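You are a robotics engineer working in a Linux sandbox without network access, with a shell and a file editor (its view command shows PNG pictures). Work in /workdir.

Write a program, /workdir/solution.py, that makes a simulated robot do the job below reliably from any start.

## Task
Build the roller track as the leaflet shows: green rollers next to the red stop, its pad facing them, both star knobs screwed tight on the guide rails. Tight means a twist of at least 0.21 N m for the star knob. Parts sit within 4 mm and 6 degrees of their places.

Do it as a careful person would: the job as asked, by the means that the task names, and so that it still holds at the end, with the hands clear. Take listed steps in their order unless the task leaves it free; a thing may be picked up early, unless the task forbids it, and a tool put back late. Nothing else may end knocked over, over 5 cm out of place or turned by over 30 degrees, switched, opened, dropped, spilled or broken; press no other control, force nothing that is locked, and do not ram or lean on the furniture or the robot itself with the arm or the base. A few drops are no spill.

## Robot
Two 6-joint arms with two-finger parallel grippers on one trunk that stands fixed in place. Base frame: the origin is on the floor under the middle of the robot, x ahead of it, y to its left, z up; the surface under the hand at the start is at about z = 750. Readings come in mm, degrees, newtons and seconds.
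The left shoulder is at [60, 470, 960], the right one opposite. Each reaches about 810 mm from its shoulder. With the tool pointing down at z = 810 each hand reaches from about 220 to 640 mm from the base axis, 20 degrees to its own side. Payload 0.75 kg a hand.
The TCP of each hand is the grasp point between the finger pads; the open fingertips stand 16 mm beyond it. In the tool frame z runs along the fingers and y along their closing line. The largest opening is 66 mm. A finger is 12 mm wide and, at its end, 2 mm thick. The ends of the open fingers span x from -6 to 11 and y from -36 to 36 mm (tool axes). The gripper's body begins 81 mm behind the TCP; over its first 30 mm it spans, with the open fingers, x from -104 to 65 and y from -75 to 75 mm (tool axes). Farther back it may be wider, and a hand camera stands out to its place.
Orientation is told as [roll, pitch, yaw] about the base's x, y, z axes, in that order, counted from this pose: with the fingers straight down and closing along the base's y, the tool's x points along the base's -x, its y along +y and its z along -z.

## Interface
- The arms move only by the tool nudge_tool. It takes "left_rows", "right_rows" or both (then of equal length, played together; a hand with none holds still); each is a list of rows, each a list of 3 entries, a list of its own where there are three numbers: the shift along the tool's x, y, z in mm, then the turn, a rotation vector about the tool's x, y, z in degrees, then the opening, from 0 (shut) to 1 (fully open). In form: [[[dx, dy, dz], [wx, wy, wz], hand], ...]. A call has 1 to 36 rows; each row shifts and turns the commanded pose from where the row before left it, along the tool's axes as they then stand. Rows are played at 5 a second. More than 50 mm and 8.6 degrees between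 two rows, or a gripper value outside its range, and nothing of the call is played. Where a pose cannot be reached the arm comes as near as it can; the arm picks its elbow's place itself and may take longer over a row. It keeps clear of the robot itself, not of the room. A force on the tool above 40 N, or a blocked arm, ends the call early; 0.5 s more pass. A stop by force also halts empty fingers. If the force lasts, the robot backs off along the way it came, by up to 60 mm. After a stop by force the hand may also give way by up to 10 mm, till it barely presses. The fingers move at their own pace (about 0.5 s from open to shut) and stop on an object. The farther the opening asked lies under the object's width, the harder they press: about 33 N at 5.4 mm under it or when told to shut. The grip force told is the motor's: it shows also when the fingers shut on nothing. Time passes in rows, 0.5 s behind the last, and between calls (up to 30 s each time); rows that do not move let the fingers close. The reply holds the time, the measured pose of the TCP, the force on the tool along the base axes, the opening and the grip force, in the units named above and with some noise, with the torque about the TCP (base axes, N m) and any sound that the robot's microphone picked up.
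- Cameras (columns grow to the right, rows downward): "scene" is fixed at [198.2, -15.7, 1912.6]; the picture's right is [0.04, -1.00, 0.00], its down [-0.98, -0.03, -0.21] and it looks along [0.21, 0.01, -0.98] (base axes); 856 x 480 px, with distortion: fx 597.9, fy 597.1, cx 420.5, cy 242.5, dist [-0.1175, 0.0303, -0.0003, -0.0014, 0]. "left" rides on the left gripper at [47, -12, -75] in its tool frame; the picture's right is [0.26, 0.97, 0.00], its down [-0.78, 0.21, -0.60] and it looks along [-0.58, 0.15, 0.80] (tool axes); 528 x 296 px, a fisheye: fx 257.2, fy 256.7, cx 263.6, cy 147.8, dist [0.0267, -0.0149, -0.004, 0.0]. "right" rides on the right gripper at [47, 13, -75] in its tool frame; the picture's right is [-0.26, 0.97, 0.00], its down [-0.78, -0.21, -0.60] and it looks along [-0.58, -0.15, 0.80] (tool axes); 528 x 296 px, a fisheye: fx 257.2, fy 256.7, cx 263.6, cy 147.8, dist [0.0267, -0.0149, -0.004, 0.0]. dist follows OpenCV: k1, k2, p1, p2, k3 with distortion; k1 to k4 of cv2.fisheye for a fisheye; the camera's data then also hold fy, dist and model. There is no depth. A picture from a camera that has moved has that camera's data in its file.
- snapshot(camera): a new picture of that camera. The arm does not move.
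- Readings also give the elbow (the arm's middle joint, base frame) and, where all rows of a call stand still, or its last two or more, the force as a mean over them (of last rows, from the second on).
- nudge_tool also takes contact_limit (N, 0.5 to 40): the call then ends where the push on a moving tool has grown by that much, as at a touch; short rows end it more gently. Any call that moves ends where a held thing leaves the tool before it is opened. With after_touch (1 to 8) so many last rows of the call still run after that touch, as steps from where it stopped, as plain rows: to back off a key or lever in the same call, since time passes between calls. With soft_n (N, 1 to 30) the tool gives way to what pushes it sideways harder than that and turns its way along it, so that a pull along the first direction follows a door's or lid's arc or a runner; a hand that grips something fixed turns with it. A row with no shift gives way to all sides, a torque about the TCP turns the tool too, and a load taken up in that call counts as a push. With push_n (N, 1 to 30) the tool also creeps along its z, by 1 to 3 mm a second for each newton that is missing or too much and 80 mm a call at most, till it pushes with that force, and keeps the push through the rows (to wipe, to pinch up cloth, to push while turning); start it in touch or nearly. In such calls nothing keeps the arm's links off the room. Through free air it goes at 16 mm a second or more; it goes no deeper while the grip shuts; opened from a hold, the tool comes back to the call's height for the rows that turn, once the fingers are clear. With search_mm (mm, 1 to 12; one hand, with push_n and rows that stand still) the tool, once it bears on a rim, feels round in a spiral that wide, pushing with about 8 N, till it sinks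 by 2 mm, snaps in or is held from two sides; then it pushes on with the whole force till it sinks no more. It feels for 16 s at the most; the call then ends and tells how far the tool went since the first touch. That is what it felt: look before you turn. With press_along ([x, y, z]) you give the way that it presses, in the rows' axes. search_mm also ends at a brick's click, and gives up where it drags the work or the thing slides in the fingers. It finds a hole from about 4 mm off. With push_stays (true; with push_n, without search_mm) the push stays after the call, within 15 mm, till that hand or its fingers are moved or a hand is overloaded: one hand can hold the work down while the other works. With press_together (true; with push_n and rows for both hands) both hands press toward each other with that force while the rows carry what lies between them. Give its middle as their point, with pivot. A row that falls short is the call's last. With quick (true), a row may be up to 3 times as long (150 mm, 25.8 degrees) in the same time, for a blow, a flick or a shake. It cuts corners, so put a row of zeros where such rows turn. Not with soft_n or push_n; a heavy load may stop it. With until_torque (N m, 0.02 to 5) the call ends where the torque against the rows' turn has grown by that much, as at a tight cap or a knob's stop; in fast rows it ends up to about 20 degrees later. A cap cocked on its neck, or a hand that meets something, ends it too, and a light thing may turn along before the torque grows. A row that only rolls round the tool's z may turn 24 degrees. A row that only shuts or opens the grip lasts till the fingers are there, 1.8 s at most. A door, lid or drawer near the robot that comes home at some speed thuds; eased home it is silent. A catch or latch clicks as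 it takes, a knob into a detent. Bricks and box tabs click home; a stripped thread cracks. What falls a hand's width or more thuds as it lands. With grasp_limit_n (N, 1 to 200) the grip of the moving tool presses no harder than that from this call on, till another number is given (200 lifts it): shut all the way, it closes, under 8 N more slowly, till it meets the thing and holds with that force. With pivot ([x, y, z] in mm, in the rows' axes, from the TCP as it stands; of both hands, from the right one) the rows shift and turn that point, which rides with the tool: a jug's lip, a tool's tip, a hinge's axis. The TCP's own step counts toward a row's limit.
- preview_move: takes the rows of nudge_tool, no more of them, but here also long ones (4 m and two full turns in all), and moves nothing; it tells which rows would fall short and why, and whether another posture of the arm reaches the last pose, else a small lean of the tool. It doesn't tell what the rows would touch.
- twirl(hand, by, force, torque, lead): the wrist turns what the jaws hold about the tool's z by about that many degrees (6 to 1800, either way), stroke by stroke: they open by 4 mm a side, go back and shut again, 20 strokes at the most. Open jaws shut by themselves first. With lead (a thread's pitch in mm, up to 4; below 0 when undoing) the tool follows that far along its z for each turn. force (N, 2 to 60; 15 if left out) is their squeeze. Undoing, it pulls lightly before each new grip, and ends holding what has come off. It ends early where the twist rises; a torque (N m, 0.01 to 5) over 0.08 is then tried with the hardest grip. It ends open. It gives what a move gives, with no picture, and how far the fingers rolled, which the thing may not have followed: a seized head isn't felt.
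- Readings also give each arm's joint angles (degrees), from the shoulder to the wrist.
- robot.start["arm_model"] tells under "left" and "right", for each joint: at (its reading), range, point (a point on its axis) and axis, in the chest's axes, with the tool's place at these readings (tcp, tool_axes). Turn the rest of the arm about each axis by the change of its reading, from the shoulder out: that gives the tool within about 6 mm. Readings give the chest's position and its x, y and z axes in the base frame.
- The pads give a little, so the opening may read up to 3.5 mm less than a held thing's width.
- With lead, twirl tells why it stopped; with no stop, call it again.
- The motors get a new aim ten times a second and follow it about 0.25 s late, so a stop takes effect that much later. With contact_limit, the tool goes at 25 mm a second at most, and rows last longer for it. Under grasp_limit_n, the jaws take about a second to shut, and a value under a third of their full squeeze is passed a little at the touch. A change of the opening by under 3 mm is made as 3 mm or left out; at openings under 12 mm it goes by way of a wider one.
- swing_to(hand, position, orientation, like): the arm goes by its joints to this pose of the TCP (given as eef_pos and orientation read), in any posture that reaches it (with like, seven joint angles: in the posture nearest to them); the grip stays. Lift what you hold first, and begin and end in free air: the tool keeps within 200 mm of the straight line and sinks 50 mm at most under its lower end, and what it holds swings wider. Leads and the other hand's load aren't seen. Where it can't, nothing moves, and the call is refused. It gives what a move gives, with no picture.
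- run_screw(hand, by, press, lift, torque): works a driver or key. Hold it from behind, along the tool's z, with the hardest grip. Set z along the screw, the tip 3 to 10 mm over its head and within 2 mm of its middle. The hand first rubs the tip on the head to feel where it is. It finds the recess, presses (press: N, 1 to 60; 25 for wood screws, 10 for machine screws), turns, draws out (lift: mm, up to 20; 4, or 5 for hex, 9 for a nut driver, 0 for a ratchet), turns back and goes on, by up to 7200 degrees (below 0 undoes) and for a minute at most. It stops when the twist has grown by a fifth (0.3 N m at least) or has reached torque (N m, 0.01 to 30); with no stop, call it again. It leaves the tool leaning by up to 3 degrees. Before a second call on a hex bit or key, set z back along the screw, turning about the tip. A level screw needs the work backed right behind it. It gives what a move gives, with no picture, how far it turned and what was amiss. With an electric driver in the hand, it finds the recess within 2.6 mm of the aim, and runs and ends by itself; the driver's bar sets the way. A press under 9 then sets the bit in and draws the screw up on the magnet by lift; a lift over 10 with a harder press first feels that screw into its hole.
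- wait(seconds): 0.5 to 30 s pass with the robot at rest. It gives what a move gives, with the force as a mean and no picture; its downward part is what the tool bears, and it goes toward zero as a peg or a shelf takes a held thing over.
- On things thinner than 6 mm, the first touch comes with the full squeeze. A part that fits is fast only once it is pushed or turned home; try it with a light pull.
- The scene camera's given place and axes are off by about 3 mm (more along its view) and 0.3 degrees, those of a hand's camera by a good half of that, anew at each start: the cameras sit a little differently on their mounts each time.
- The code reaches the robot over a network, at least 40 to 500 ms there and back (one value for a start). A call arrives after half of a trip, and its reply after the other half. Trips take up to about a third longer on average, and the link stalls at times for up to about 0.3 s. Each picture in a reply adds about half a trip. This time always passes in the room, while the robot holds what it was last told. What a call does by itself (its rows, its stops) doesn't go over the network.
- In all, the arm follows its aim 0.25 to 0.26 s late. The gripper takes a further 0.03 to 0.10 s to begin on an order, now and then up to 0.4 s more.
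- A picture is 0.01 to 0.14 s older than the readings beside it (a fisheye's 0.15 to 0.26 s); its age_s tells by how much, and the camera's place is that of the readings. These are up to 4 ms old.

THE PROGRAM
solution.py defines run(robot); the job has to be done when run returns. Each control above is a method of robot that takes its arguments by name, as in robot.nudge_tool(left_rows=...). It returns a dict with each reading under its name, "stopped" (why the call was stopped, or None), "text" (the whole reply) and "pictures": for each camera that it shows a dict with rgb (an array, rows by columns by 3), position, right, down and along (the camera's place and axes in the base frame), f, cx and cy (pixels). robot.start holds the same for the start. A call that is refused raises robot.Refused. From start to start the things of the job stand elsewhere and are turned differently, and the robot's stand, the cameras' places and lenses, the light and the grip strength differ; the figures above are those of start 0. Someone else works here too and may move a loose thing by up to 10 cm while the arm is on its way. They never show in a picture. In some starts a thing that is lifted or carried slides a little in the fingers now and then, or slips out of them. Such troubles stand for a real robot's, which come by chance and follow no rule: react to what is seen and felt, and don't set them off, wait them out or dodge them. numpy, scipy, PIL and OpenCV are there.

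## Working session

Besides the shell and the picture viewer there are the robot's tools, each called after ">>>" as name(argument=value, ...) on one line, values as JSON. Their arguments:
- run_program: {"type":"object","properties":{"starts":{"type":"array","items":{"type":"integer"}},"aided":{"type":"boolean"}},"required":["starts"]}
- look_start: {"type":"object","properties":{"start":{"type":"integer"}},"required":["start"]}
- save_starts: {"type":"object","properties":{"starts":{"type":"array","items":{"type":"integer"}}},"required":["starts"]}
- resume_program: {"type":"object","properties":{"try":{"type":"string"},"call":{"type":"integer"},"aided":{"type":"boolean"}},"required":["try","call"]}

Start 0 reads:
clock: 0.0
left_eef_pos: [312.8, 165.1, 1097.5]
left_orientation: [0.7, 0.5, -0.1]
left_force: [0.3, 0.2, 0.5]
left_ft_torque: [0.04, -0.02, -0.03]
left_opening: 66.0
left_grip_force: 0.1
left_joint angles: [50.3, 8.5, 0.0, 72.1, 0.0, 100.3, 50.1]
left_elbow: [126.1, 391.0, 1247.9]
right_eef_pos: [271.2, -98.8, 1061.7]
right_orientation: [-0.8, 0.3, 0.2]
right_force: [-0.3, 0.0, 0.1]
right_ft_torque: [0.01, -0.06, 0.0]
right_opening: 66.0
right_grip_force: 0.1
right_joint angles: [60.4, 14.1, 0.0, 71.1, -0.1, 95.6, 60.1]
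right_elbow: [124.8, -356.0, 1236.2]
chest position: [-0.0, -0.0, 959.9]
chest axes: [[1.0, 0.0004, 0.0], [-0.0004, 1.0, 0.0], [0.0, 0.0, 1.0]]
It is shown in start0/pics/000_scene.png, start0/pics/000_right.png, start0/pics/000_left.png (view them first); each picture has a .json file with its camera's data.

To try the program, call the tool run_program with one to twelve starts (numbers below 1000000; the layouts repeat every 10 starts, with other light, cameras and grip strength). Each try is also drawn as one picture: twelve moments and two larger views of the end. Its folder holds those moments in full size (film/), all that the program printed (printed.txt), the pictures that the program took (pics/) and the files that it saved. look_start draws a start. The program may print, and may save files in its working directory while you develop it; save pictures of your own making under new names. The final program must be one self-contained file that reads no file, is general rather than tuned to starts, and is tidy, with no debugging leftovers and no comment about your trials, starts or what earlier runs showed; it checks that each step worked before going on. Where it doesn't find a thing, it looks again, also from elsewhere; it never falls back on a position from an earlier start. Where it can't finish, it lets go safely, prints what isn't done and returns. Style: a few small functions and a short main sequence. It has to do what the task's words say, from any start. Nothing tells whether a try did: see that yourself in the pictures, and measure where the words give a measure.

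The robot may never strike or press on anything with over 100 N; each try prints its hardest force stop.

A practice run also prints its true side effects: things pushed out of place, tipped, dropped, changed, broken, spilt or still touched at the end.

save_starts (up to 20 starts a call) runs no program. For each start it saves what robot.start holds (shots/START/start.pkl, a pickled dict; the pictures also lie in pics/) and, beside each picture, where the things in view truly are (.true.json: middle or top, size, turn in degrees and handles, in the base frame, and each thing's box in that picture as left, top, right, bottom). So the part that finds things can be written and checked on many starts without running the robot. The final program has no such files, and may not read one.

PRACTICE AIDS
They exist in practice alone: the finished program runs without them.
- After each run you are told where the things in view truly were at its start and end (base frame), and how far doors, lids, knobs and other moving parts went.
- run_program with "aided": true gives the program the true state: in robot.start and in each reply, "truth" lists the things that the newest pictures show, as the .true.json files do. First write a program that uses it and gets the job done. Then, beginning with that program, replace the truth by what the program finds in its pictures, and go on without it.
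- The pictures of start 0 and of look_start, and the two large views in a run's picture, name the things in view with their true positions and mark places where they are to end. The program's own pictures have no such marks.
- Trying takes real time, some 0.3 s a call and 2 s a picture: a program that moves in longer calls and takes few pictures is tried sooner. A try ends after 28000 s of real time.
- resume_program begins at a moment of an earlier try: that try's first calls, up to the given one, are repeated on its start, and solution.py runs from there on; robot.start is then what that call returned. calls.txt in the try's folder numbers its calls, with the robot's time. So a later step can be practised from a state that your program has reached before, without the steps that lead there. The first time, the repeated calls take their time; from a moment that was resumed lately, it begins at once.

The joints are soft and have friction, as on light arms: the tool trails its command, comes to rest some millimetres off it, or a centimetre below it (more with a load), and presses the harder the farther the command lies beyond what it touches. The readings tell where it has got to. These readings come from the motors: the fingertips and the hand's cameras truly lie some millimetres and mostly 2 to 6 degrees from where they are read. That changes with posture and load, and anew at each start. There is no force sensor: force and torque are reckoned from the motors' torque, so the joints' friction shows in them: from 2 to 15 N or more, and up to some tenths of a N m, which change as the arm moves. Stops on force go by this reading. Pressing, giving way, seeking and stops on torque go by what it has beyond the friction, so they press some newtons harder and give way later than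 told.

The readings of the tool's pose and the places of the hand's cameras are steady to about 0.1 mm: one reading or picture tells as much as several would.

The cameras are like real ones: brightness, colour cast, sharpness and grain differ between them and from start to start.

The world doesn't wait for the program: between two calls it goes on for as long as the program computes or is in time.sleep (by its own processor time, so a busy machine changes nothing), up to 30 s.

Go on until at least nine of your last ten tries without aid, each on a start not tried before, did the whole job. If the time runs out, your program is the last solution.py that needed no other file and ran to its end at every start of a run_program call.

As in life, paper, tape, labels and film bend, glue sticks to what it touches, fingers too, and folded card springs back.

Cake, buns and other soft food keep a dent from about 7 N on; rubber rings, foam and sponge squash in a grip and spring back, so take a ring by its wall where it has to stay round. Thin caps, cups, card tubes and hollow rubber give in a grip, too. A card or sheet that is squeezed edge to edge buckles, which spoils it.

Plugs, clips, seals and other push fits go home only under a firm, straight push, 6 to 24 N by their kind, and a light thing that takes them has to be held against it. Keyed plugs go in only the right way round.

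```bash
cd /workdir; ls -laR . | head -50; cat start0/pics/*.json
```

```text
.:
total 16
drwxr-xr-x  4 agent agent 4096 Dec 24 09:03 .
drwxr-xr-x 22 root  root  4096 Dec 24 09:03 ..
drwxr-xr-x  2 agent agent 4096 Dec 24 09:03 pics
drwxr-xr-x  3 agent agent 4096 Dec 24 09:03 start0

./pics:
total 8
drwxr-xr-x 2 agent agent 4096 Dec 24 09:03 .
drwxr-xr-x 4 agent agent 4096 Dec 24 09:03 ..

./start0:
total 12
drwxr-xr-x 3 agent agent 4096 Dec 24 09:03 .
drwxr-xr-x 4 agent agent 4096 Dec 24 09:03 ..
drwxr-xr-x 2 agent agent 4096 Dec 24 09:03 pics

./start0/pics:
total 984
drwxr-xr-x 2 agent agent   4096 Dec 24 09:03 .
drwxr-xr-x 3 agent agent   4096 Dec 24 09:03 ..
-rw-r--r-- 1 agent agent    269 Jan  1  1970 000_left.json
-rw-r--r-- 1 agent agent 257315 Jan  1  1970 000_left.png
-rw-r--r-- 1 agent agent    270 Jan  1  1970 000_right.json
-rw-r--r-- 1 agent agent 237140 Jan  1  1970 000_right.png
-rw-r--r-- 1 agent agent    276 Jan  1  1970 000_scene.json
-rw-r--r-- 1 agent agent 489865 Jan  1  1970 000_scene.png
{"position": [266.6, 152.3, 1174.0], "right": [-0.2534, 0.9673, 0.0147], "down": [0.7821, 0.1959, 0.5914], "along": [0.5692, 0.1615, -0.8062], "f": 257.2, "cx": 263.6, "cy": 147.8, "fy": 256.7, "dist": [0.0267, -0.0149, -0.004, 0.0], "model": "fisheye", "age_s": 0.226}{"position": [225.1, -85.7, 1137.0], "right": [0.252, 0.9676, -0.0141], "down": [0.7807, -0.1947, 0.5937], "along": [0.5718, -0.1607, -0.8045], "f": 257.2, "cx": 263.6, "cy": 147.8, "fy": 256.7, "dist": [0.0267, -0.0149, -0.004, 0.0], "model": "fisheye", "age_s": 0.167}{"position": [198.2, -15.7, 1912.6], "right": [0.0352, -0.9994, 0.0], "down": [-0.9765, -0.0344, -0.2128], "along": [0.2127, 0.0075, -0.9771], "f": 597.9, "cx": 420.5, "cy": 242.5, "fy": 597.1, "dist": [-0.1175, 0.0303, -0.0003, -0.0014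, 0], "model": "radial", "age_s": 0.106}
```

View /workdir/start0/pics/000_scene.png

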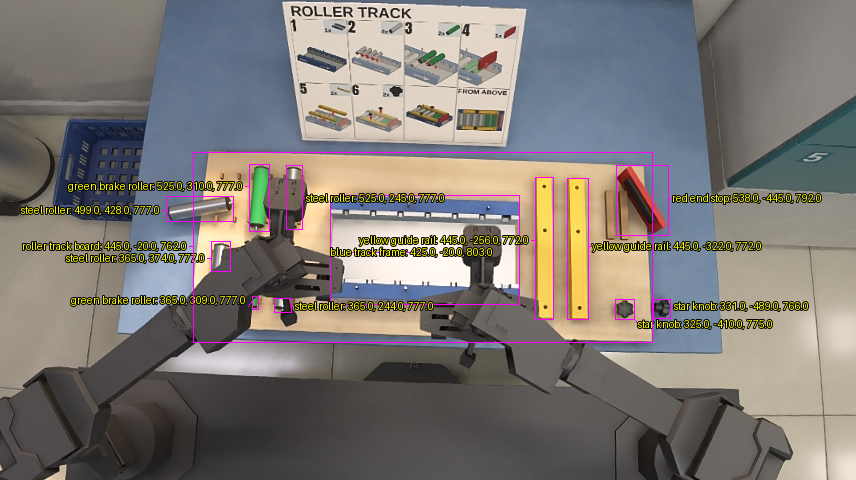

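View /workdir/start0/pics/000_right.png

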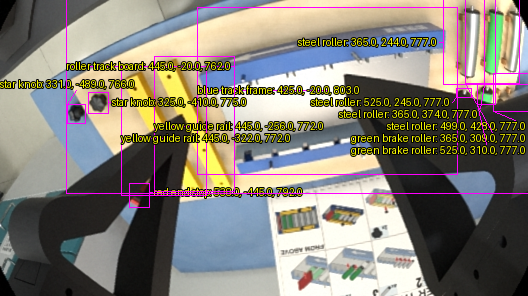

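View /workdir/start0/pics/000_left.png

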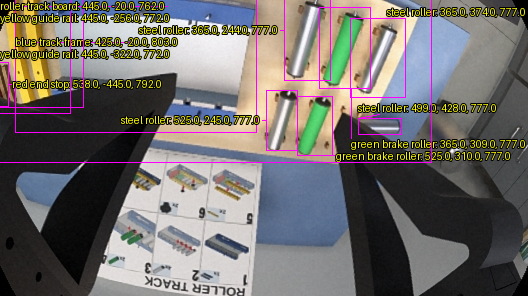

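>>> save_starts(starts=[0,1,2,3,4,5,6,7,8,9,10,11,12,13,14,15,16,17,18,19])

```text
shots/0: start.pkl, pics/000_scene.true.json, pics/000_right.true.json, pics/000_left.true.json
shots/1: start.pkl, pics/000_scene.true.json, pics/000_right.true.json, pics/000_left.true.json
shots/2: start.pkl, pics/000_scene.true.json, pics/000_right.true.json, pics/000_left.true.json
shots/3: start.pkl, pics/000_scene.true.json, pics/000_right.true.json, pics/000_left.true.json
shots/4: start.pkl, pics/000_scene.true.json, pics/000_right.true.json, pics/000_left.true.json
shots/5: start.pkl, pics/000_scene.true.json, pics/000_right.true.json, pics/000_left.true.json
shots/6: start.pkl, pics/000_scene.true.json, pics/000_right.true.json, pics/000_left.true.json
shots/7: start.pkl, pics/000_scene.true.json, pics/000_right.true.json, pics/000_left.true.json
shots/8: start.pkl, pics/000_scene.true.json, pics/000_right.true.json, pics/000_left.true.json
shots/9: start.pkl, pics/000_scene.true.json, pics/000_right.true.json, pics/000_left.true.json
shots/10: start.pkl, pics/000_scene.true.json, pics/000_right.true.json, pics/000_left.true.json
shots/11: start.pkl, pics/000_scene.true.json, pics/000_right.true.json, pics/000_left.true.json
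shots/12: start.pkl, pics/000_scene.true.json, pics/000_right.true.json, pics/000_left.true.json
shots/13: start.pkl, pics/000_scene.true.json, pics/000_right.true.json, pics/000_left.true.json
shots/14: start.pkl, pics/000_scene.true.json, pics/000_right.true.json, pics/000_left.true.json
shots/15: start.pkl, pics/000_scene.true.json, pics/000_right.true.json, pics/000_left.true.json
shots/16: start.pkl, pics/000_scene.true.json, pics/000_right.true.json, pics/000_left.true.json
shots/17: start.pkl, pics/000_scene.true.json, pics/000_right.true.json, pics/000_left.true.json
shots/18: start.pkl, pics/000_scene.true.json, pics/000_right.true.json, pics/000_left.true.json
shots/19: start.pkl, pics/000_scene.true.json, pics/000_right.true.json, pics/000_left.true.json
```

```bash
cd /workdir; ls -R shots | head -40; ls pics | head; nproc; free -g; python -c "import cv2, scipy, numpy, sys; print(cv2.__version__, scipy.__version__, numpy.__version__, sys.version)"; pip list 2>/dev/null
```

```text
shots:
0
1
10
11
12
13
14
15
16
17
18
19
2
3
4
5
6
7
8
9

shots/0:
pics
start.pkl

shots/0/pics:
000_left.json
000_left.png
000_left.true.json
000_right.json
000_right.png
000_right.true.json
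000_scene.json
000_scene.png
000_scene.true.json

shots/1:
pics
start.pkl
2
               total        used        free      shared  buff/cache   available
Mem:               3           0           3           0           0           3
Swap:              0           0           0
4.12.0 1.16.1 2.3.5 3.13.15 (main, Aug  5 2026, 12:25:43) [GCC 15.3.0]
```

```bash
cd /workdir; cat shots/0/pics/000_scene.true.json; python - <<'E'
import pickle
d=pickle.load(open('shots/0/start.pkl','rb'))
for k,v in d.items():
    if k!='pictures': print(k,repr(v))
for c,p in d['pictures'].items():
    print(c,{k:(v if k!='rgb' else v.shape) for k,v in p.items()})
E
python -m pip list 2>/dev/null; ls $(python -c "import site;print(site.getsitepackages()[0])"); which gcc g++
```

```text
{"time_s": 0.0, "things": [{"name": "blue track frame", "centre": [425.0, -20.0, 803.0], "size": [360.0, 196.0, 82.0], "yaw": -90.0, "tilt": 0, "foot_top_z": [762.0, 844.0], "box": [330, 195, 519, 304]}, {"name": "steel roller", "centre": [365.0, 244.0, 777.0], "size": [30.0, 136.0, 30.0], "yaw": -90.0, "tilt": 3, "foot_top_z": [761.0, 793.0], "box": [274, 298, 291, 312]}, {"name": "steel roller", "centre": [365.0, 374.0, 777.0], "size": [30.0, 136.0, 30.0], "yaw": -90.0, "tilt": 3, "foot_top_z": [761.0, 793.0], "box": [211, 241, 230, 271]}, {"name": "steel roller", "centre": [525.0, 245.0, 777.0], "size": [30.0, 136.0, 30.0], "yaw": -90.0, "tilt": 3, "foot_top_z": [761.0, 793.0], "box": [286, 165, 302, 229]}, {"name": "steel roller", "centre": [499.0, 428.0, 777.0], "size": [30.0, 136.0, 30.0], "yaw": 12.0, "tilt": 9, "foot_top_z": [760.0, 794.0], "box": [166, 196, 233, 221]}, {"name": "green brake roller", "centre": [365.0, 309.0, 777.0], "size": [30.0, 136.0, 30.0], "yaw": -90.0, "tilt": 3, "foot_top_z":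 [761.0, 793.0], "box": [252, 296, 258, 309]}, {"name": "green brake roller", "centre": [525.0, 310.0, 777.0], "size": [30.0, 136.0, 30.0], "yaw": -90.0, "tilt": 3, "foot_top_z": [761.0, 793.0], "box": [249, 164, 269, 231]}, {"name": "red end stop", "centre": [538.0, -445.0, 792.0], "size": [20.0, 136.0, 60.0], "yaw": -60.0, "tilt": 0, "foot_top_z": [762.0, 822.0], "box": [616, 165, 668, 235]}, {"name": "yellow guide rail", "centre": [445.0, -256.0, 772.0], "size": [280.0, 30.0, 20.0], "yaw": -180.0, "tilt": 0, "foot_top_z": [762.0, 782.0], "box": [535, 177, 553, 319]}, {"name": "yellow guide rail", "centre": [445.0, -322.0, 772.0], "size": [280.0, 30.0, 20.0], "yaw": -180.0, "tilt": 0, "foot_top_z": [762.0, 782.0], "box": [567, 178, 588, 319]}, {"name": "star knob", "centre": [325.0, -410.0, 775.0], "size": [33.0, 33.0, 26.0], "yaw": 90.0, "tilt": 0, "foot_top_z": [762.0, 788.0], "box": [615, 299, 634, 319]}, {"name": "star knob", "centre": [331.0, -489.0, 766.0], "size": [33.0, 33.0, 26.0], "yaw": -6.0, "tilt": 90, "foot_top_z": [746.0, 786.0], "box": [653, 299, 670, 318]}, {"name": "roller track board", "centre": [445.0, -20.0, 762.0], "size": [900.0, 360.0, 25.0], "yaw": -90.0, "tilt": 0, "foot_top_z": [750.0, 775.0], "box": [193, 152, 652, 342]}]}stopped None
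text 'clock: 0.0\nleft_eef_pos: [312.8, 165.1, 1097.5]\nleft_orientation: [0.7, 0.5, -0.1]\nleft_force: [0.3, 0.2, 0.5]\nleft_ft_torque: [0.04, -0.02, -0.03]\nleft_opening: 66.0\nleft_grip_force: 0.1\nleft_joint angles: [50.3, 8.5, 0.0, 72.1, 0.0, 100.3, 50.1]\nleft_elbow: [126.1, 391.0, 1247.9]\nright_eef_pos: [271.2, -98.8, 1061.7]\nright_orientation: [-0.8, 0.3, 0.2]\nright_force: [-0.3, 0.0, 0.1]\nright_ft_torque: [0.01, -0.06, 0.0]\nright_opening: 66.0\nright_grip_force: 0.1\nright_joint angles: [60.4, 14.1, 0.0, 71.1, -0.1, 95.6, 60.1]\nright_elbow: [124.8, -356.0, 1236.2]\nchest position: [-0.0, -0.0, 959.9]\nchest axes: [[1.0, 0.0004, 0.0], [-0.0004, 1.0, 0.0], [0.0, 0.0, 1.0]]'
clock 0.0
left_eef_pos [312.8, 165.1, 1097.5]
left_orientation [0.7, 0.5, -0.1]
left_force [0.3, 0.2, 0.5]
left_ft_torque [0.04, -0.02, -0.03]
left_opening 66.0
left_grip_force 0.1
left_joint angles [50.3, 8.5, 0.0, 72.1, 0.0, 100.3, 50.1]
left_elbow [126.1, 391.0, 1247.9]
right_eef_pos [271.2, -98.8, 1061.7]
right_orientation [-0.8, 0.3, 0.2]
right_force [-0.3, 0.0, 0.1]
right_ft_torque [0.01, -0.06, 0.0]
right_opening 66.0
right_grip_force 0.1
right_joint angles [60.4, 14.1, 0.0, 71.1, -0.1, 95.6, 60.1]
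right_elbow [124.8, -356.0, 1236.2]
chest position [-0.0, -0.0, 959.9]
chest axes [[1.0, 0.0004, 0.0], [-0.0004, 1.0, 0.0], [0.0, 0.0, 1.0]]
arm_model {'left': {'at': [50.35, 8.48, 0.01, 72.09, 0.0, 100.31, 50.13], 'range': [[-175.0, 175.0], [-104.0, 70.0], [0.0, 0.0], [2.0, 178.0], [-175.0, 175.0], [-105.0, 126.0], [-175.0, 175.0]], 'point': [[60.0, 470.0, -48.0], [60.0, 470.0, 0.0], [60.0, 470.0, 0.0], [125.8, 390.6, 287.9], [251.7, 238.7, 320.7], [314.6, 162.8, 337.1], [313.6, 164.0, 232.4]], 'axis': [[0.0, 0.0, -1.0], [0.7699, 0.6381, 0.0], [0.0, 0.0, 0.0], [0.7699, 0.6381, 0.0], [-0.6295, 0.7595, -0.164], [0.7699, 0.6381, -0.0001], [0.0098, -0.0117, 0.9999]], 'slides': [False, False, False, False, False, False, False], 'tcp': [312.8, 165.1, 137.4], 'tool_axes': [[-1.0, 0.0029, 0.009], [0.003, 0.9999, 0.0117], [-0.009, 0.0117, -0.9999]]}, 'right': {'at': [60.38, 14.11, 0.0, 71.13, -0.05, 95.64, 60.14], 'range': [[-175.0, 175.0], [-104.0, 70.0], [0.0, 0.0], [2.0, 178.0], [-175.0, 175.0], [-105.0, 126.0], [-175.0, 175.0]], 'point': [[60.0, -470.0, -48.1], [60.0, -470.0, 0.0], [60.0, -470.0, 0.0], [124.7, -356.2, 276.4], [223.2, -183.0, 293.0], [272.5, -96.3, 301.3], [271.8, -97.8, 196.6]], 'axis': [[0.0, 0.0, 1.0], [-0.8693, 0.4943, 0.0], [0.0, 0.0, 0.0], [-0.8693, 0.4943, 0.0], [0.4926, 0.8663, 0.083], [-0.8692, 0.4944, -0.0009], [-0.0068, -0.0138, -0.9999]], 'slides': [False, False, False, False, False, False, False], 'tcp': [271.2, -99.1, 101.6], 'tool_axes': [[-1.0, -0.0032, 0.006], [-0.0033, 0.9999, -0.0138], [-0.006, -0.0138, -0.9999]]}}
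scene {'position': array([ 198.2,  -15.7, 1912.6]), 'right': array([ 0.0352, -0.9994,  0.    ]), 'down': array([-0.9765, -0.0344, -0.2128]), 'along': array([ 0.2127,  0.0075, -0.9771]), 'f': 597.9, 'cx': 420.5, 'cy': 242.5, 'fy': 597.1, 'dist': array([-0.1175,  0.0303, -0.0003, -0.0014,  0.    ]), 'model': 'radial', 'age_s': 0.106, 'rgb': (480, 856, 3)}
right {'position': array([ 225.1,  -85.7, 1137. ]), 'right': array([ 0.252 ,  0.9676, -0.0141]), 'down': array([ 0.7807, -0.1947,  0.5937]), 'along': array([ 0.5718, -0.1607, -0.8045]), 'f': 257.2, 'cx': 263.6, 'cy': 147.8, 'fy': 256.7, 'dist': array([ 0.0267, -0.0149, -0.004 ,  0.    ]), 'model': 'fisheye', 'age_s': 0.167, 'rgb': (296, 528, 3)}
left {'position': array([ 266.6,  152.3, 1174. ]), 'right': array([-0.2534,  0.9673,  0.0147]), 'down': array([0.7821, 0.1959, 0.5914]), 'along': array([ 0.5692,  0.1615, -0.8062]), 'f': 257.2, 'cx': 263.6, 'cy': 147.8, 'fy': 256.7, 'dist': array([ 0.0267, -0.0149, -0.004 ,  0.    ]), 'model': 'fisheye', 'age_s': 0.226, 'rgb': (296, 528, 3)}
OpenGL
PIL
__pycache__
absl
absl_py-2.2.2.dist-info
etils
etils-1.12.0.dist-info
fsspec
fsspec-2024.12.0.dist-info
glfw
glfw-2.10.0.dist-info
importlib_resources
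importlib_resources-6.4.4.dist-info
mujoco
mujoco-3.10.0.dist-info
mujoco.libs
numpy
numpy-2.3.5.dist-info
numpy.libs
pillow-12.3.0.dist-info
pillow.libs
pyopengl-3.1.10.dist-info
scipy
scipy-1.16.1.dist-info
scipy.libs
typing_extensions-4.15.0.dist-info
typing_extensions.py
zipp
zipp-3.21.0.dist-infowhich: no gcc in (/usr/local/sbin:/usr/local/bin:/usr/sbin:/usr/bin:/sbin:/bin)
which: no g++ in (/usr/local/sbin:/usr/local/bin:/usr/sbin:/usr/bin:/sbin:/bin)
```

```bash
cd /workdir; mkdir -p v; python - <<'E'
import cv2, numpy as np
im=[cv2.imread(f'shots/{i}/pics/000_scene.png') for i in range(10)]
cv2.imwrite('v/a.png',np.vstack([np.hstack(im[0:2]),np.hstack(im[2:4]),np.hstack(im[4:6])]))
cv2.imwrite('v/b.png',np.vstack([np.hstack(im[6:8]),np.hstack(im[8:10])]))
cv2.imwrite('v/c.png',cv2.resize(im[0][0:160,270:540],None,fx=5,fy=5,interpolation=cv2.INTER_CUBIC))
E
```

```text
(no output)
```

View /workdir/v/a.png

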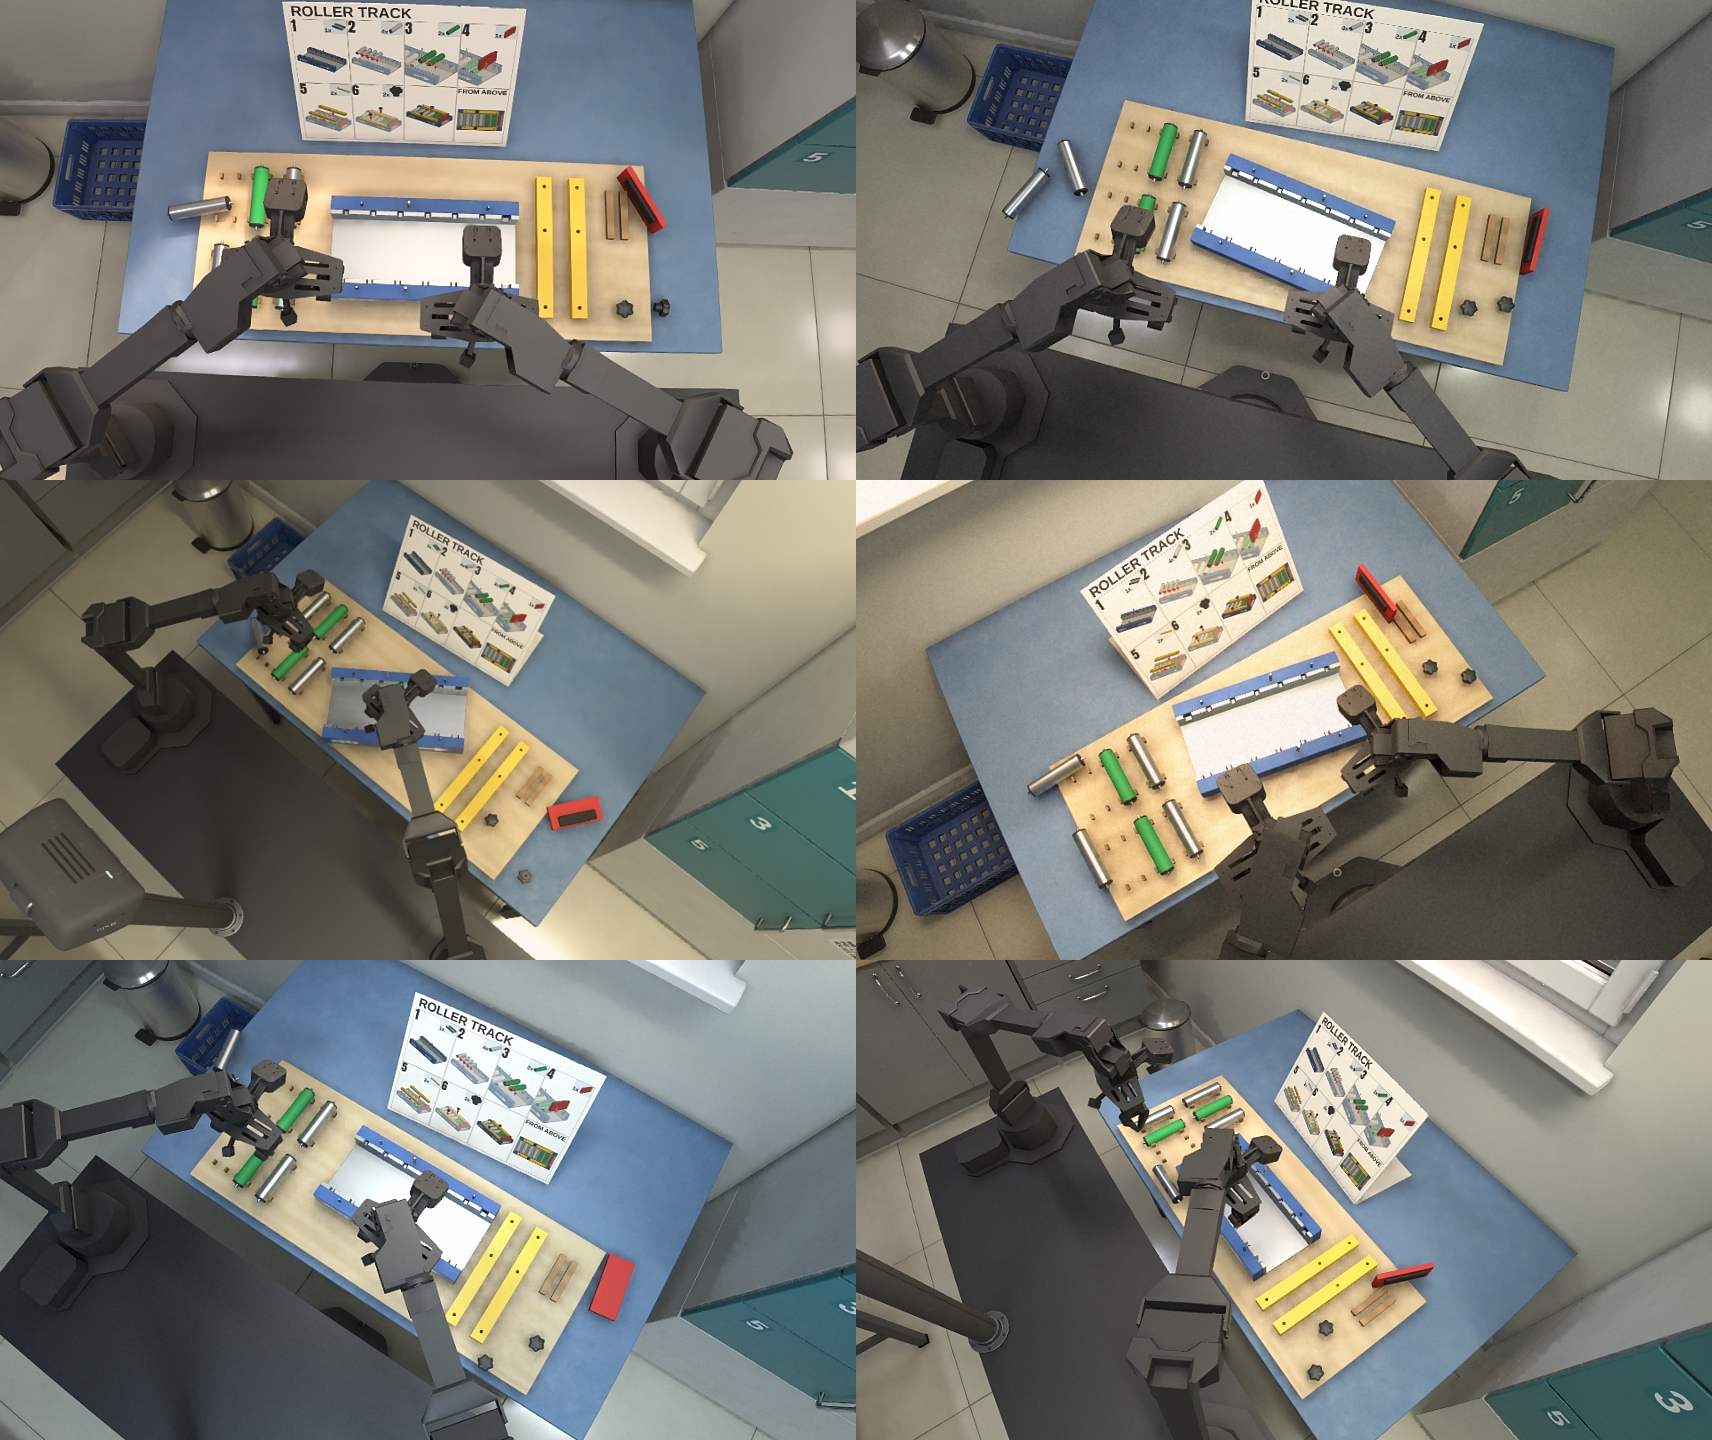

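View /workdir/v/b.png

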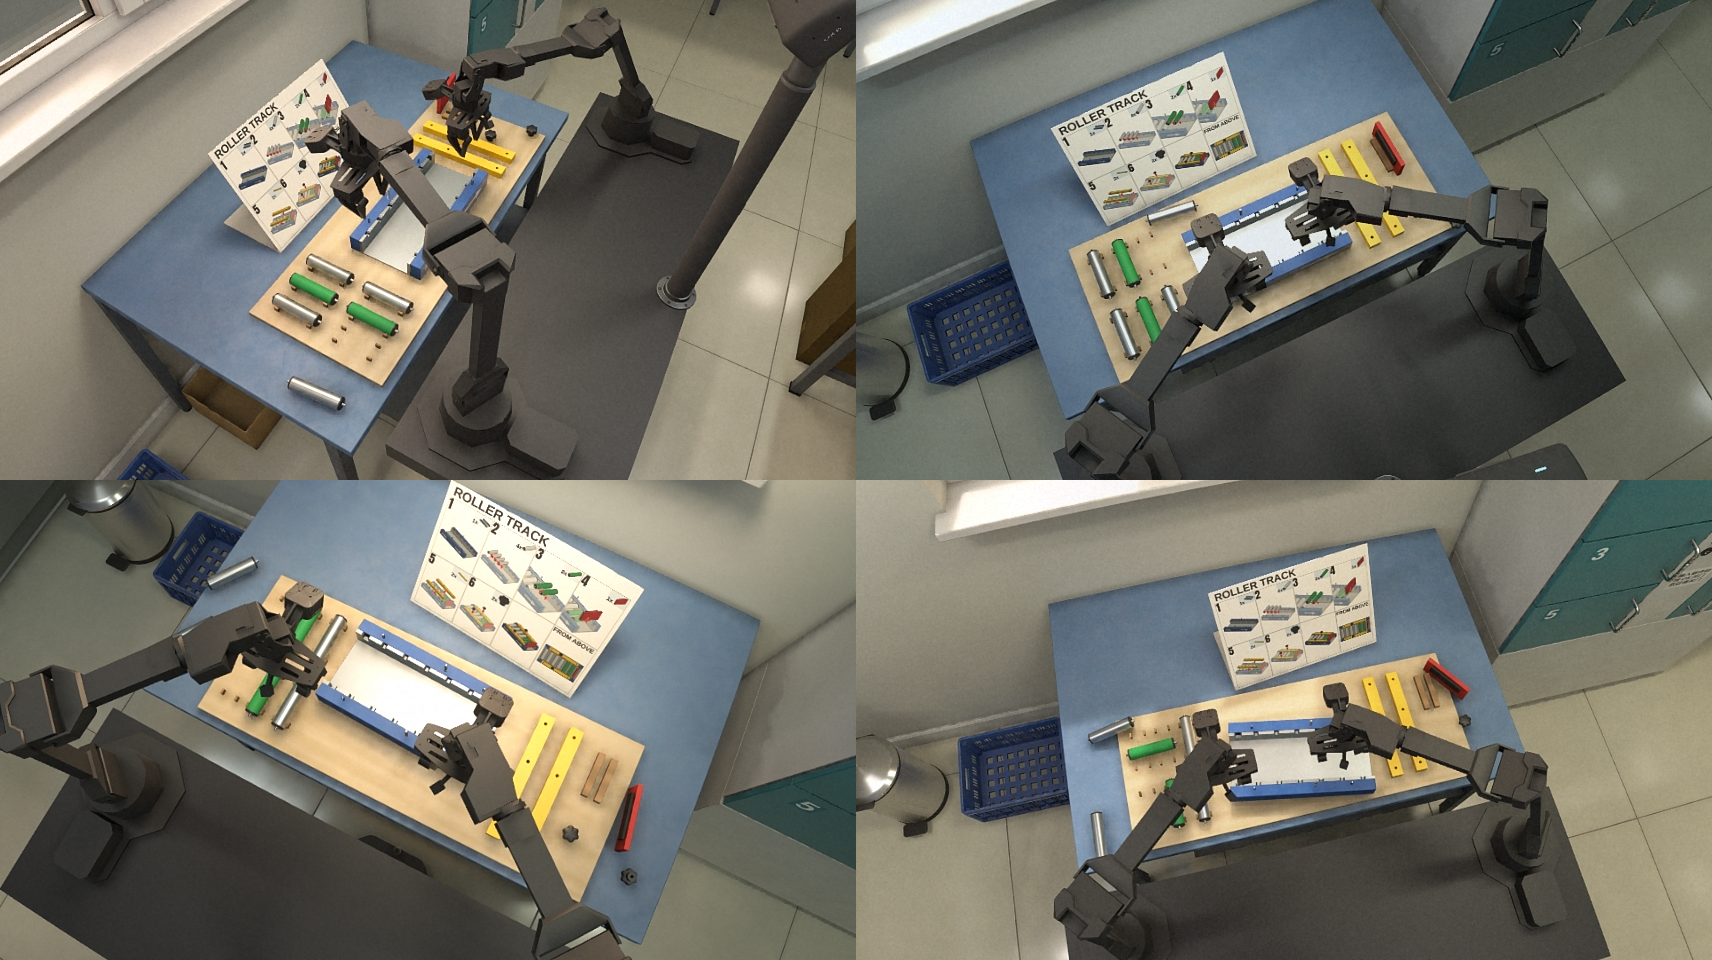

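View /workdir/v/c.png

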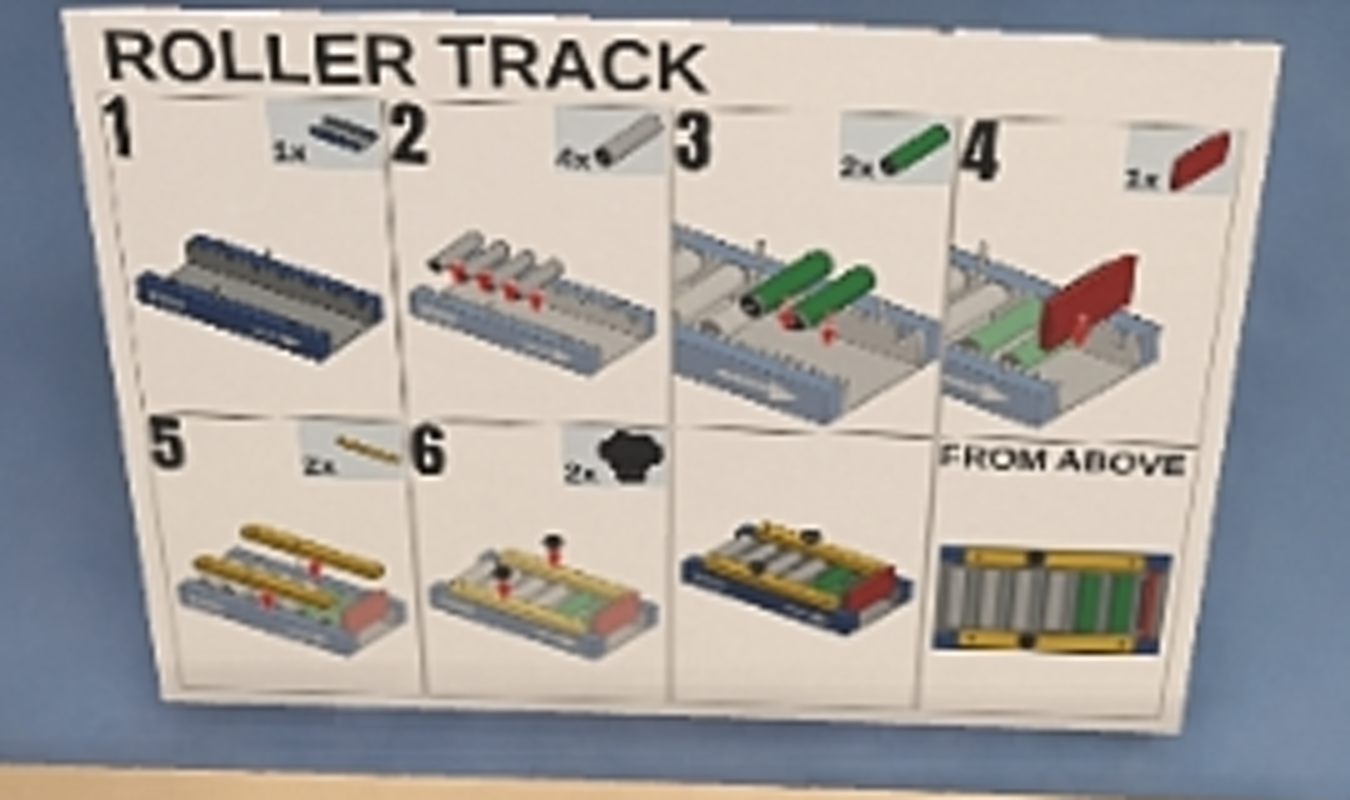

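```bash
cd /workdir; python - <<'E'
import json,pickle
for s in list(range(10))+[10,12]:
    T={}
    for c in ['scene','left','right']:
        for t in json.load(open(f'shots/{s}/pics/000_{c}.true.json'))['things']:
            T[(t['name'],tuple(t['centre']))]=t
    d=pickle.load(open(f'shots/{s}/start.pkl','rb'))
    print('--',s,d['left_eef_pos'],d['right_eef_pos'],d['pictures']['scene']['position'],d['pictures']['scene']['f'], d['chest position'])
    for k,t in T.items():
        print('  ',t['name'][:12],*[int(x) for x in t['centre']],'yaw',t['yaw'],'tilt',t['tilt'],*[int(x) for x in t['foot_top_z']],*[ (a,t[a]) for a in t if a not in('name','centre','size','yaw','tilt','foot_top_z','box')])
E
```

```text
-- 0 [312.8, 165.1, 1097.5] [271.2, -98.8, 1061.7] [ 198.2  -15.7 1912.6] 597.9 [-0.0, -0.0, 959.9]
   blue track f 425 -20 803 yaw -90.0 tilt 0 762 844
   steel roller 365 244 777 yaw -90.0 tilt 3 761 793
   steel roller 365 374 777 yaw -90.0 tilt 3 761 793
   steel roller 525 245 777 yaw -90.0 tilt 3 761 793
   steel roller 499 428 777 yaw 12.0 tilt 9 760 794
   green brake  365 309 777 yaw -90.0 tilt 3 761 793
   green brake  525 310 777 yaw -90.0 tilt 3 761 793
   red end stop 538 -445 792 yaw -60.0 tilt 0 762 822
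   yellow guide 445 -256 772 yaw -180.0 tilt 0 762 782
   yellow guide 445 -322 772 yaw -180.0 tilt 0 762 782
   star knob 325 -410 775 yaw 90.0 tilt 0 762 788
   star knob 331 -489 766 yaw -6.0 tilt 90 746 786
   roller track 445 -20 762 yaw -90.0 tilt 0 750 775
-- 1 [297.6, 191.0, 1097.0] [340.3, -91.0, 1039.2] [ 268.   -15.3 1966.2] 597.9 [-0.1, -0.1, 959.8]
   blue track f 521 4 803 yaw 81.0 tilt 0 762 844
   steel roller 465 244 777 yaw -90.0 tilt 3 761 793
   steel roller 471 571 765 yaw -114.0 tilt 144 743 786
   steel roller 625 244 777 yaw -90.0 tilt 3 761 793
   steel roller 549 491 765 yaw -53.0 tilt 117 745 785
   green brake  465 309 777 yaw -90.0 tilt 3 761 793
   green brake  625 309 777 yaw -90.0 tilt 3 761 793
   red end stop 627 -478 780 yaw -95.0 tilt 0 750 810
   yellow guide 545 -256 772 yaw -180.0 tilt 0 762 782
   yellow guide 545 -322 772 yaw -180.0 tilt 0 762 782
   star knob 460 -373 775 yaw 1.0 tilt 0 762 788
   star knob 485 -446 775 yaw 0.0 tilt 0 762 788
   roller track 545 -20 762 yaw -90.0 tilt 0 750 775
-- 2 [339.8, 244.3, 1091.0] [349.8, -41.4, 989.3] [  60.5 -365.3 2239.3] 597.9 [0.1, -0.1, 960.1]
   blue track f 442 42 803 yaw -55.0 tilt 0 762 844
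   steel roller 365 294 777 yaw -90.0 tilt 3 761 793
   steel roller 368 483 776 yaw 150.0 tilt 12 748 805
   steel roller 525 295 777 yaw -90.0 tilt 3 761 793
   steel roller 525 425 777 yaw -90.0 tilt 3 761 793
   green brake  365 359 777 yaw -90.0 tilt 3 761 793
   green brake  525 360 777 yaw -90.0 tilt 3 761 793
   red end stop 526 -476 766 yaw 90.0 tilt 94 750 783
   yellow guide 445 -206 772 yaw -180.0 tilt 0 762 782
   yellow guide 445 -272 772 yaw -180.0 tilt 0 762 782
   star knob 321 -472 763 yaw 51.0 tilt 180 750 776
   star knob 374 -325 775 yaw 147.0 tilt 0 762 788
   roller track 445 30 762 yaw -90.0 tilt 0 750 775
-- 3 [304.4, 180.3, 1101.1] [348.0, -52.3, 989.1] [ 266.6  199.9 1871.5] 550.2 [0.0, -0.1, 960.1]
   blue track f 561 34 803 yaw 79.0 tilt 0 762 844
   steel roller 465 294 777 yaw -90.0 tilt 3 761 793
   steel roller 504 478 777 yaw -89.0 tilt 9 760 794
   steel roller 625 295 777 yaw -90.0 tilt 3 761 793
   steel roller 693 469 777 yaw 3.0 tilt 9 760 794
   green brake  465 359 777 yaw -90.0 tilt 3 761 793
   green brake  625 360 777 yaw -90.0 tilt 3 761 793
   red end stop 700 -321 792 yaw -89.0 tilt 0 762 822
   yellow guide 545 -206 772 yaw -180.0 tilt 0 762 782
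   yellow guide 545 -272 772 yaw -180.0 tilt 0 762 782
   star knob 432 -392 775 yaw 126.0 tilt 0 762 788
   star knob 493 -330 775 yaw 3.0 tilt 0 762 788
   roller track 545 30 762 yaw -90.0 tilt 0 750 775
-- 4 [357.1, 215.3, 1022.8] [333.8, -114.2, 1021.3] [ 182.7 -260.1 1963.5] 559.3 [-0.0, -0.0, 959.9]
   blue track f 474 -40 803 yaw -89.0 tilt 0 762 844
   steel roller 365 244 777 yaw -90.0 tilt 3 761 793
   steel roller 466 523 765 yaw 59.0 tilt 18 745 784
   steel roller 525 245 777 yaw -90.0 tilt 3 761 793
   steel roller 569 561 765 yaw -73.0 tilt 135 744 786
   green brake  365 309 777 yaw -90.0 tilt 3 761 793
   green brake  525 310 777 yaw -90.0 tilt 3 761 793
   red end stop 562 -515 760 yaw 98.0 tilt 90 750 770
   yellow guide 445 -256 772 yaw -180.0 tilt 0 762 782
   yellow guide 445 -322 772 yaw -180.0 tilt 0 762 782
   star knob 275 -362 775 yaw 2.0 tilt 0 762 788
   star knob 366 -432 775 yaw -128.0 tilt 0 762 788
   roller track 445 -20 762 yaw -90.0 tilt 0 750 775
-- 5 [262.9, 120.4, 1085.9] [330.7, -122.3, 989.6] [ 167.3 -512.4 1709.6] 431.3 [-0.0, -0.0, 960.0]
   blue track f 425 -20 803 yaw -90.0 tilt 0 762 844
   steel roller 291 149 777 yaw -1.0 tilt 9 760 794
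   steel roller 365 374 777 yaw -90.0 tilt 3 761 793
   steel roller 525 244 777 yaw -90.0 tilt 3 761 793
   steel roller 525 374 777 yaw -90.0 tilt 3 761 793
   green brake  365 309 777 yaw -90.0 tilt 3 761 793
   green brake  525 309 777 yaw -90.0 tilt 3 761 793
   red end stop 605 -397 792 yaw 66.0 tilt 0 762 822
   yellow guide 445 -256 772 yaw -180.0 tilt 0 762 782
   yellow guide 445 -322 772 yaw -180.0 tilt 0 762 782
   star knob 318 -444 775 yaw 165.0 tilt 0 762 788
   star knob 393 -383 775 yaw 24.0 tilt 0 762 788
   roller track 445 -20 762 yaw -90.0 tilt 0 750 775
-- 6 [385.6, 296.9, 1096.0] [348.9, -46.5, 988.4] [ -71.8  907.3 1922.1] 597.0 [0.1, -0.1, 960.0]
   blue track f 425 30 803 yaw -90.0 tilt 0 762 844
   steel roller 365 294 777 yaw -90.0 tilt 3 761 793
   steel roller 373 564 765 yaw 97.0 tilt 81 748 782
   steel roller 525 295 777 yaw -90.0 tilt 3 761 793
   steel roller 525 425 777 yaw -90.0 tilt 3 761 793
   green brake  365 359 777 yaw -90.0 tilt 3 761 793
   green brake  525 360 777 yaw -90.0 tilt 3 761 793
   red end stop 596 -413 792 yaw -172.0 tilt 0 762 822
   yellow guide 445 -206 772 yaw -180.0 tilt 0 762 782
   yellow guide 445 -272 772 yaw -180.0 tilt 0 762 782
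   star knob 305 -401 775 yaw -161.0 tilt 0 762 788
   star knob 399 -321 775 yaw -83.0 tilt 0 762 788
   roller track 445 30 762 yaw -90.0 tilt 0 750 775
-- 7 [263.3, 118.9, 1090.4] [336.1, -105.3, 989.6] [1.9000e+00 1.5890e+02 2.1547e+03] 597.9 [0.0, 0.0, 960.0]
   blue track f 425 -20 803 yaw -90.0 tilt 0 762 844
   steel roller 365 244 777 yaw -90.0 tilt 3 761 793
   steel roller 365 374 777 yaw -90.0 tilt 3 761 793
   steel roller 596 159 777 yaw 173.0 tilt 9 760 794
   steel roller 525 374 777 yaw -90.0 tilt 3 761 793
   green brake  365 309 777 yaw -90.0 tilt 3 761 793
   green brake  525 309 777 yaw -90.0 tilt 3 761 793
   red end stop 515 -401 792 yaw -90.0 tilt 0 762 822
   yellow guide 445 -256 772 yaw -180.0 tilt 0 762 782
   yellow guide 445 -322 772 yaw -180.0 tilt 0 762 782
   star knob 268 -465 775 yaw 146.0 tilt 0 762 788
   star knob 335 -392 775 yaw 92.0 tilt 0 762 788
   roller track 445 -20 762 yaw -90.0 tilt 0 750 775
-- 8 [354.7, 221.2, 1060.9] [341.0, -90.6, 1016.6] [ 158.1 -119.8 1953.3] 583.6 [0.0, -0.1, 960.1]
   blue track f 487 64 803 yaw 87.0 tilt 0 762 844
   steel roller 365 294 777 yaw -90.0 tilt 3 761 793
   steel roller 405 586 765 yaw -125.0 tilt 117 745 785
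   steel roller 525 294 777 yaw -90.0 tilt 3 761 793
   steel roller 576 585 765 yaw -125.0 tilt 63 745 785
   green brake  365 359 777 yaw -90.0 tilt 3 761 793
   green brake  525 359 777 yaw -90.0 tilt 3 761 793
   red end stop 460 -436 780 yaw -81.0 tilt 0 750 810
   yellow guide 445 -206 772 yaw -180.0 tilt 0 762 782
   yellow guide 445 -272 772 yaw -180.0 tilt 0 762 782
   star knob 357 -492 763 yaw 107.0 tilt 180 750 776
   star knob 379 -344 775 yaw -126.0 tilt 0 762 788
   roller track 445 30 762 yaw -90.0 tilt 0 750 775
-- 9 [306.2, 176.0, 1076.3] [340.3, -90.8, 990.1] [ -12.7  137.4 2241.5] 597.9 [-0.1, -0.1, 960.0]
   blue track f 404 -24 803 yaw 80.0 tilt 0 762 844
   steel roller 365 244 777 yaw -90.0 tilt 3 761 793
   steel roller 326 512 765 yaw -91.0 tilt 45 744 786
   steel roller 525 244 777 yaw -90.0 tilt 3 761 793
   steel roller 596 441 775 yaw 9.0 tilt 13 746 804
   green brake  365 309 777 yaw -90.0 tilt 3 761 793
   green brake  520 344 777 yaw 3.0 tilt 9 760 794
   red end stop 527 -457 792 yaw -56.0 tilt 0 762 822
   yellow guide 445 -256 772 yaw -180.0 tilt 0 762 782
   yellow guide 445 -322 772 yaw -180.0 tilt 0 762 782
   star knob 288 -467 775 yaw 64.0 tilt 0 762 788
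   star knob 409 -479 763 yaw -53.0 tilt 0 750 776
   roller track 445 -20 762 yaw -90.0 tilt 0 750 775
   leaflet 764 -98 883 yaw -82.0 tilt 0 750 1015
-- 10 [364.2, 203.7, 1019.0] [341.6, -89.5, 1036.5] [ 114.4 -811.7 1428.5] 454.9 [-0.0, -0.1, 960.0]
   blue track f 425 -20 803 yaw -90.0 tilt 0 762 844
   steel roller 365 244 777 yaw -90.0 tilt 3 761 793
   steel roller 365 374 777 yaw -90.0 tilt 3 761 793
   steel roller 525 244 777 yaw -90.0 tilt 3 761 793
   steel roller 499 428 777 yaw 12.0 tilt 9 760 794
   green brake  365 309 777 yaw -90.0 tilt 3 761 793
   green brake  525 309 777 yaw -90.0 tilt 3 761 793
   red end stop 538 -445 792 yaw -60.0 tilt 0 762 822
   yellow guide 445 -256 772 yaw -180.0 tilt 0 762 782
   yellow guide 445 -322 772 yaw -180.0 tilt 0 762 782
   star knob 325 -410 775 yaw 90.0 tilt 0 762 788
   star knob 331 -489 766 yaw -6.0 tilt 90 746 786
   roller track 445 -20 762 yaw -90.0 tilt 0 750 775
-- 12 [304.6, 180.3, 1117.3] [282.6, -56.0, 1048.2] [ 148.1  164.2 1939.3] 559.4 [0.1, -0.1, 960.0]
   blue track f 442 42 803 yaw -55.0 tilt 0 762 844
   steel roller 365 294 777 yaw -90.0 tilt 3 761 793
   steel roller 368 483 776 yaw 150.0 tilt 12 748 805
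   steel roller 525 295 777 yaw -90.0 tilt 3 761 793
   steel roller 525 425 777 yaw -90.0 tilt 3 761 793
   green brake  365 359 777 yaw -90.0 tilt 3 761 793
   green brake  525 360 777 yaw -90.0 tilt 3 761 793
   red end stop 526 -476 766 yaw 90.0 tilt 94 750 783
   yellow guide 445 -206 772 yaw -180.0 tilt 0 762 782
   yellow guide 445 -272 772 yaw -180.0 tilt 0 762 782
   star knob 321 -472 763 yaw 51.0 tilt 180 750 776
   star knob 374 -325 775 yaw 147.0 tilt 0 762 788
   roller track 445 30 762 yaw -90.0 tilt 0 750 775
```

>>> look_start(start=2)

```text
clock: 0.0
left_eef_pos: [339.8, 244.3, 1091.0]
left_orientation: [0.4, 0.5, 0.0]
left_force: [0.2, -0.6, 0.2]
left_ft_torque: [0.05, 0.02, -0.01]
left_opening: 66.0
left_grip_force: 0.0
left_joint angles: [38.9, 0.8, 0.0, 83.1, 0.0, 96.8, 38.8]
left_elbow: [109.1, 430.0, 1259.1]
right_eef_pos: [349.8, -41.4, 989.3]
right_orientation: [-0.9, 0.5, 0.3]
right_force: [0.0, -0.1, -0.5]
right_ft_torque: [0.0, 0.0, -0.03]
right_opening: 66.0
right_grip_force: 0.0
right_joint angles: [56.0, 35.1, 0.0, 51.5, 0.0, 94.4, 55.6]
right_elbow: [184.1, -287.1, 1170.9]
chest position: [0.1, -0.1, 960.1]
chest axes: [[1.0, 0.0004, 0.0], [-0.0004, 1.0, 0.0], [0.0, 0.0, 1.0]]
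pictures: runs/002_start2/pics/000_scene.png, runs/002_start2/pics/000_right.png, runs/002_start2/pics/000_left.png
```

View /workdir/runs/002_start2/pics/000_scene.png

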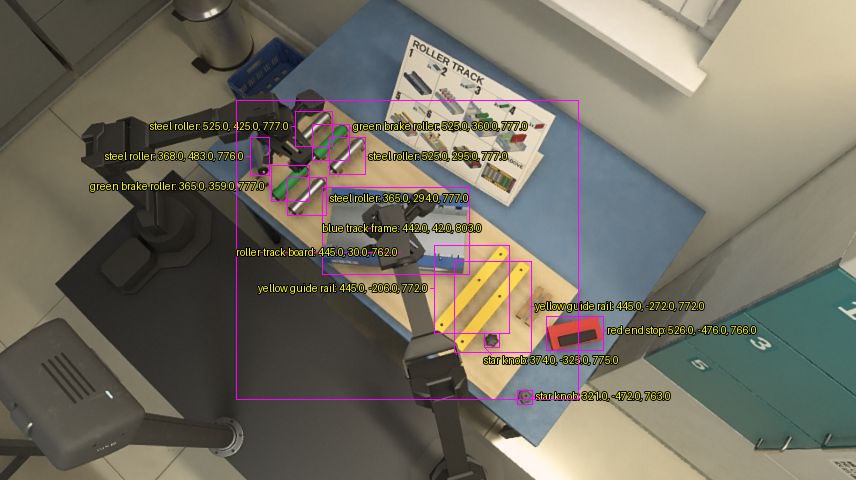

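```bash
cd /workdir; python - <<'E'
import cv2, numpy as np
im=[cv2.resize(cv2.imread(f'shots/{i}/pics/000_{c}.png'),None,fx=1.7,fy=1.7,interpolation=cv2.INTER_CUBIC) for i,c in [(2,'right'),(3,'right'),(7,'right'),(4,'left')]]
cv2.imwrite('v/a.png',np.vstack([np.hstack(im[0:2]),np.hstack(im[2:4])]))
E
```

```text
(no output)
```

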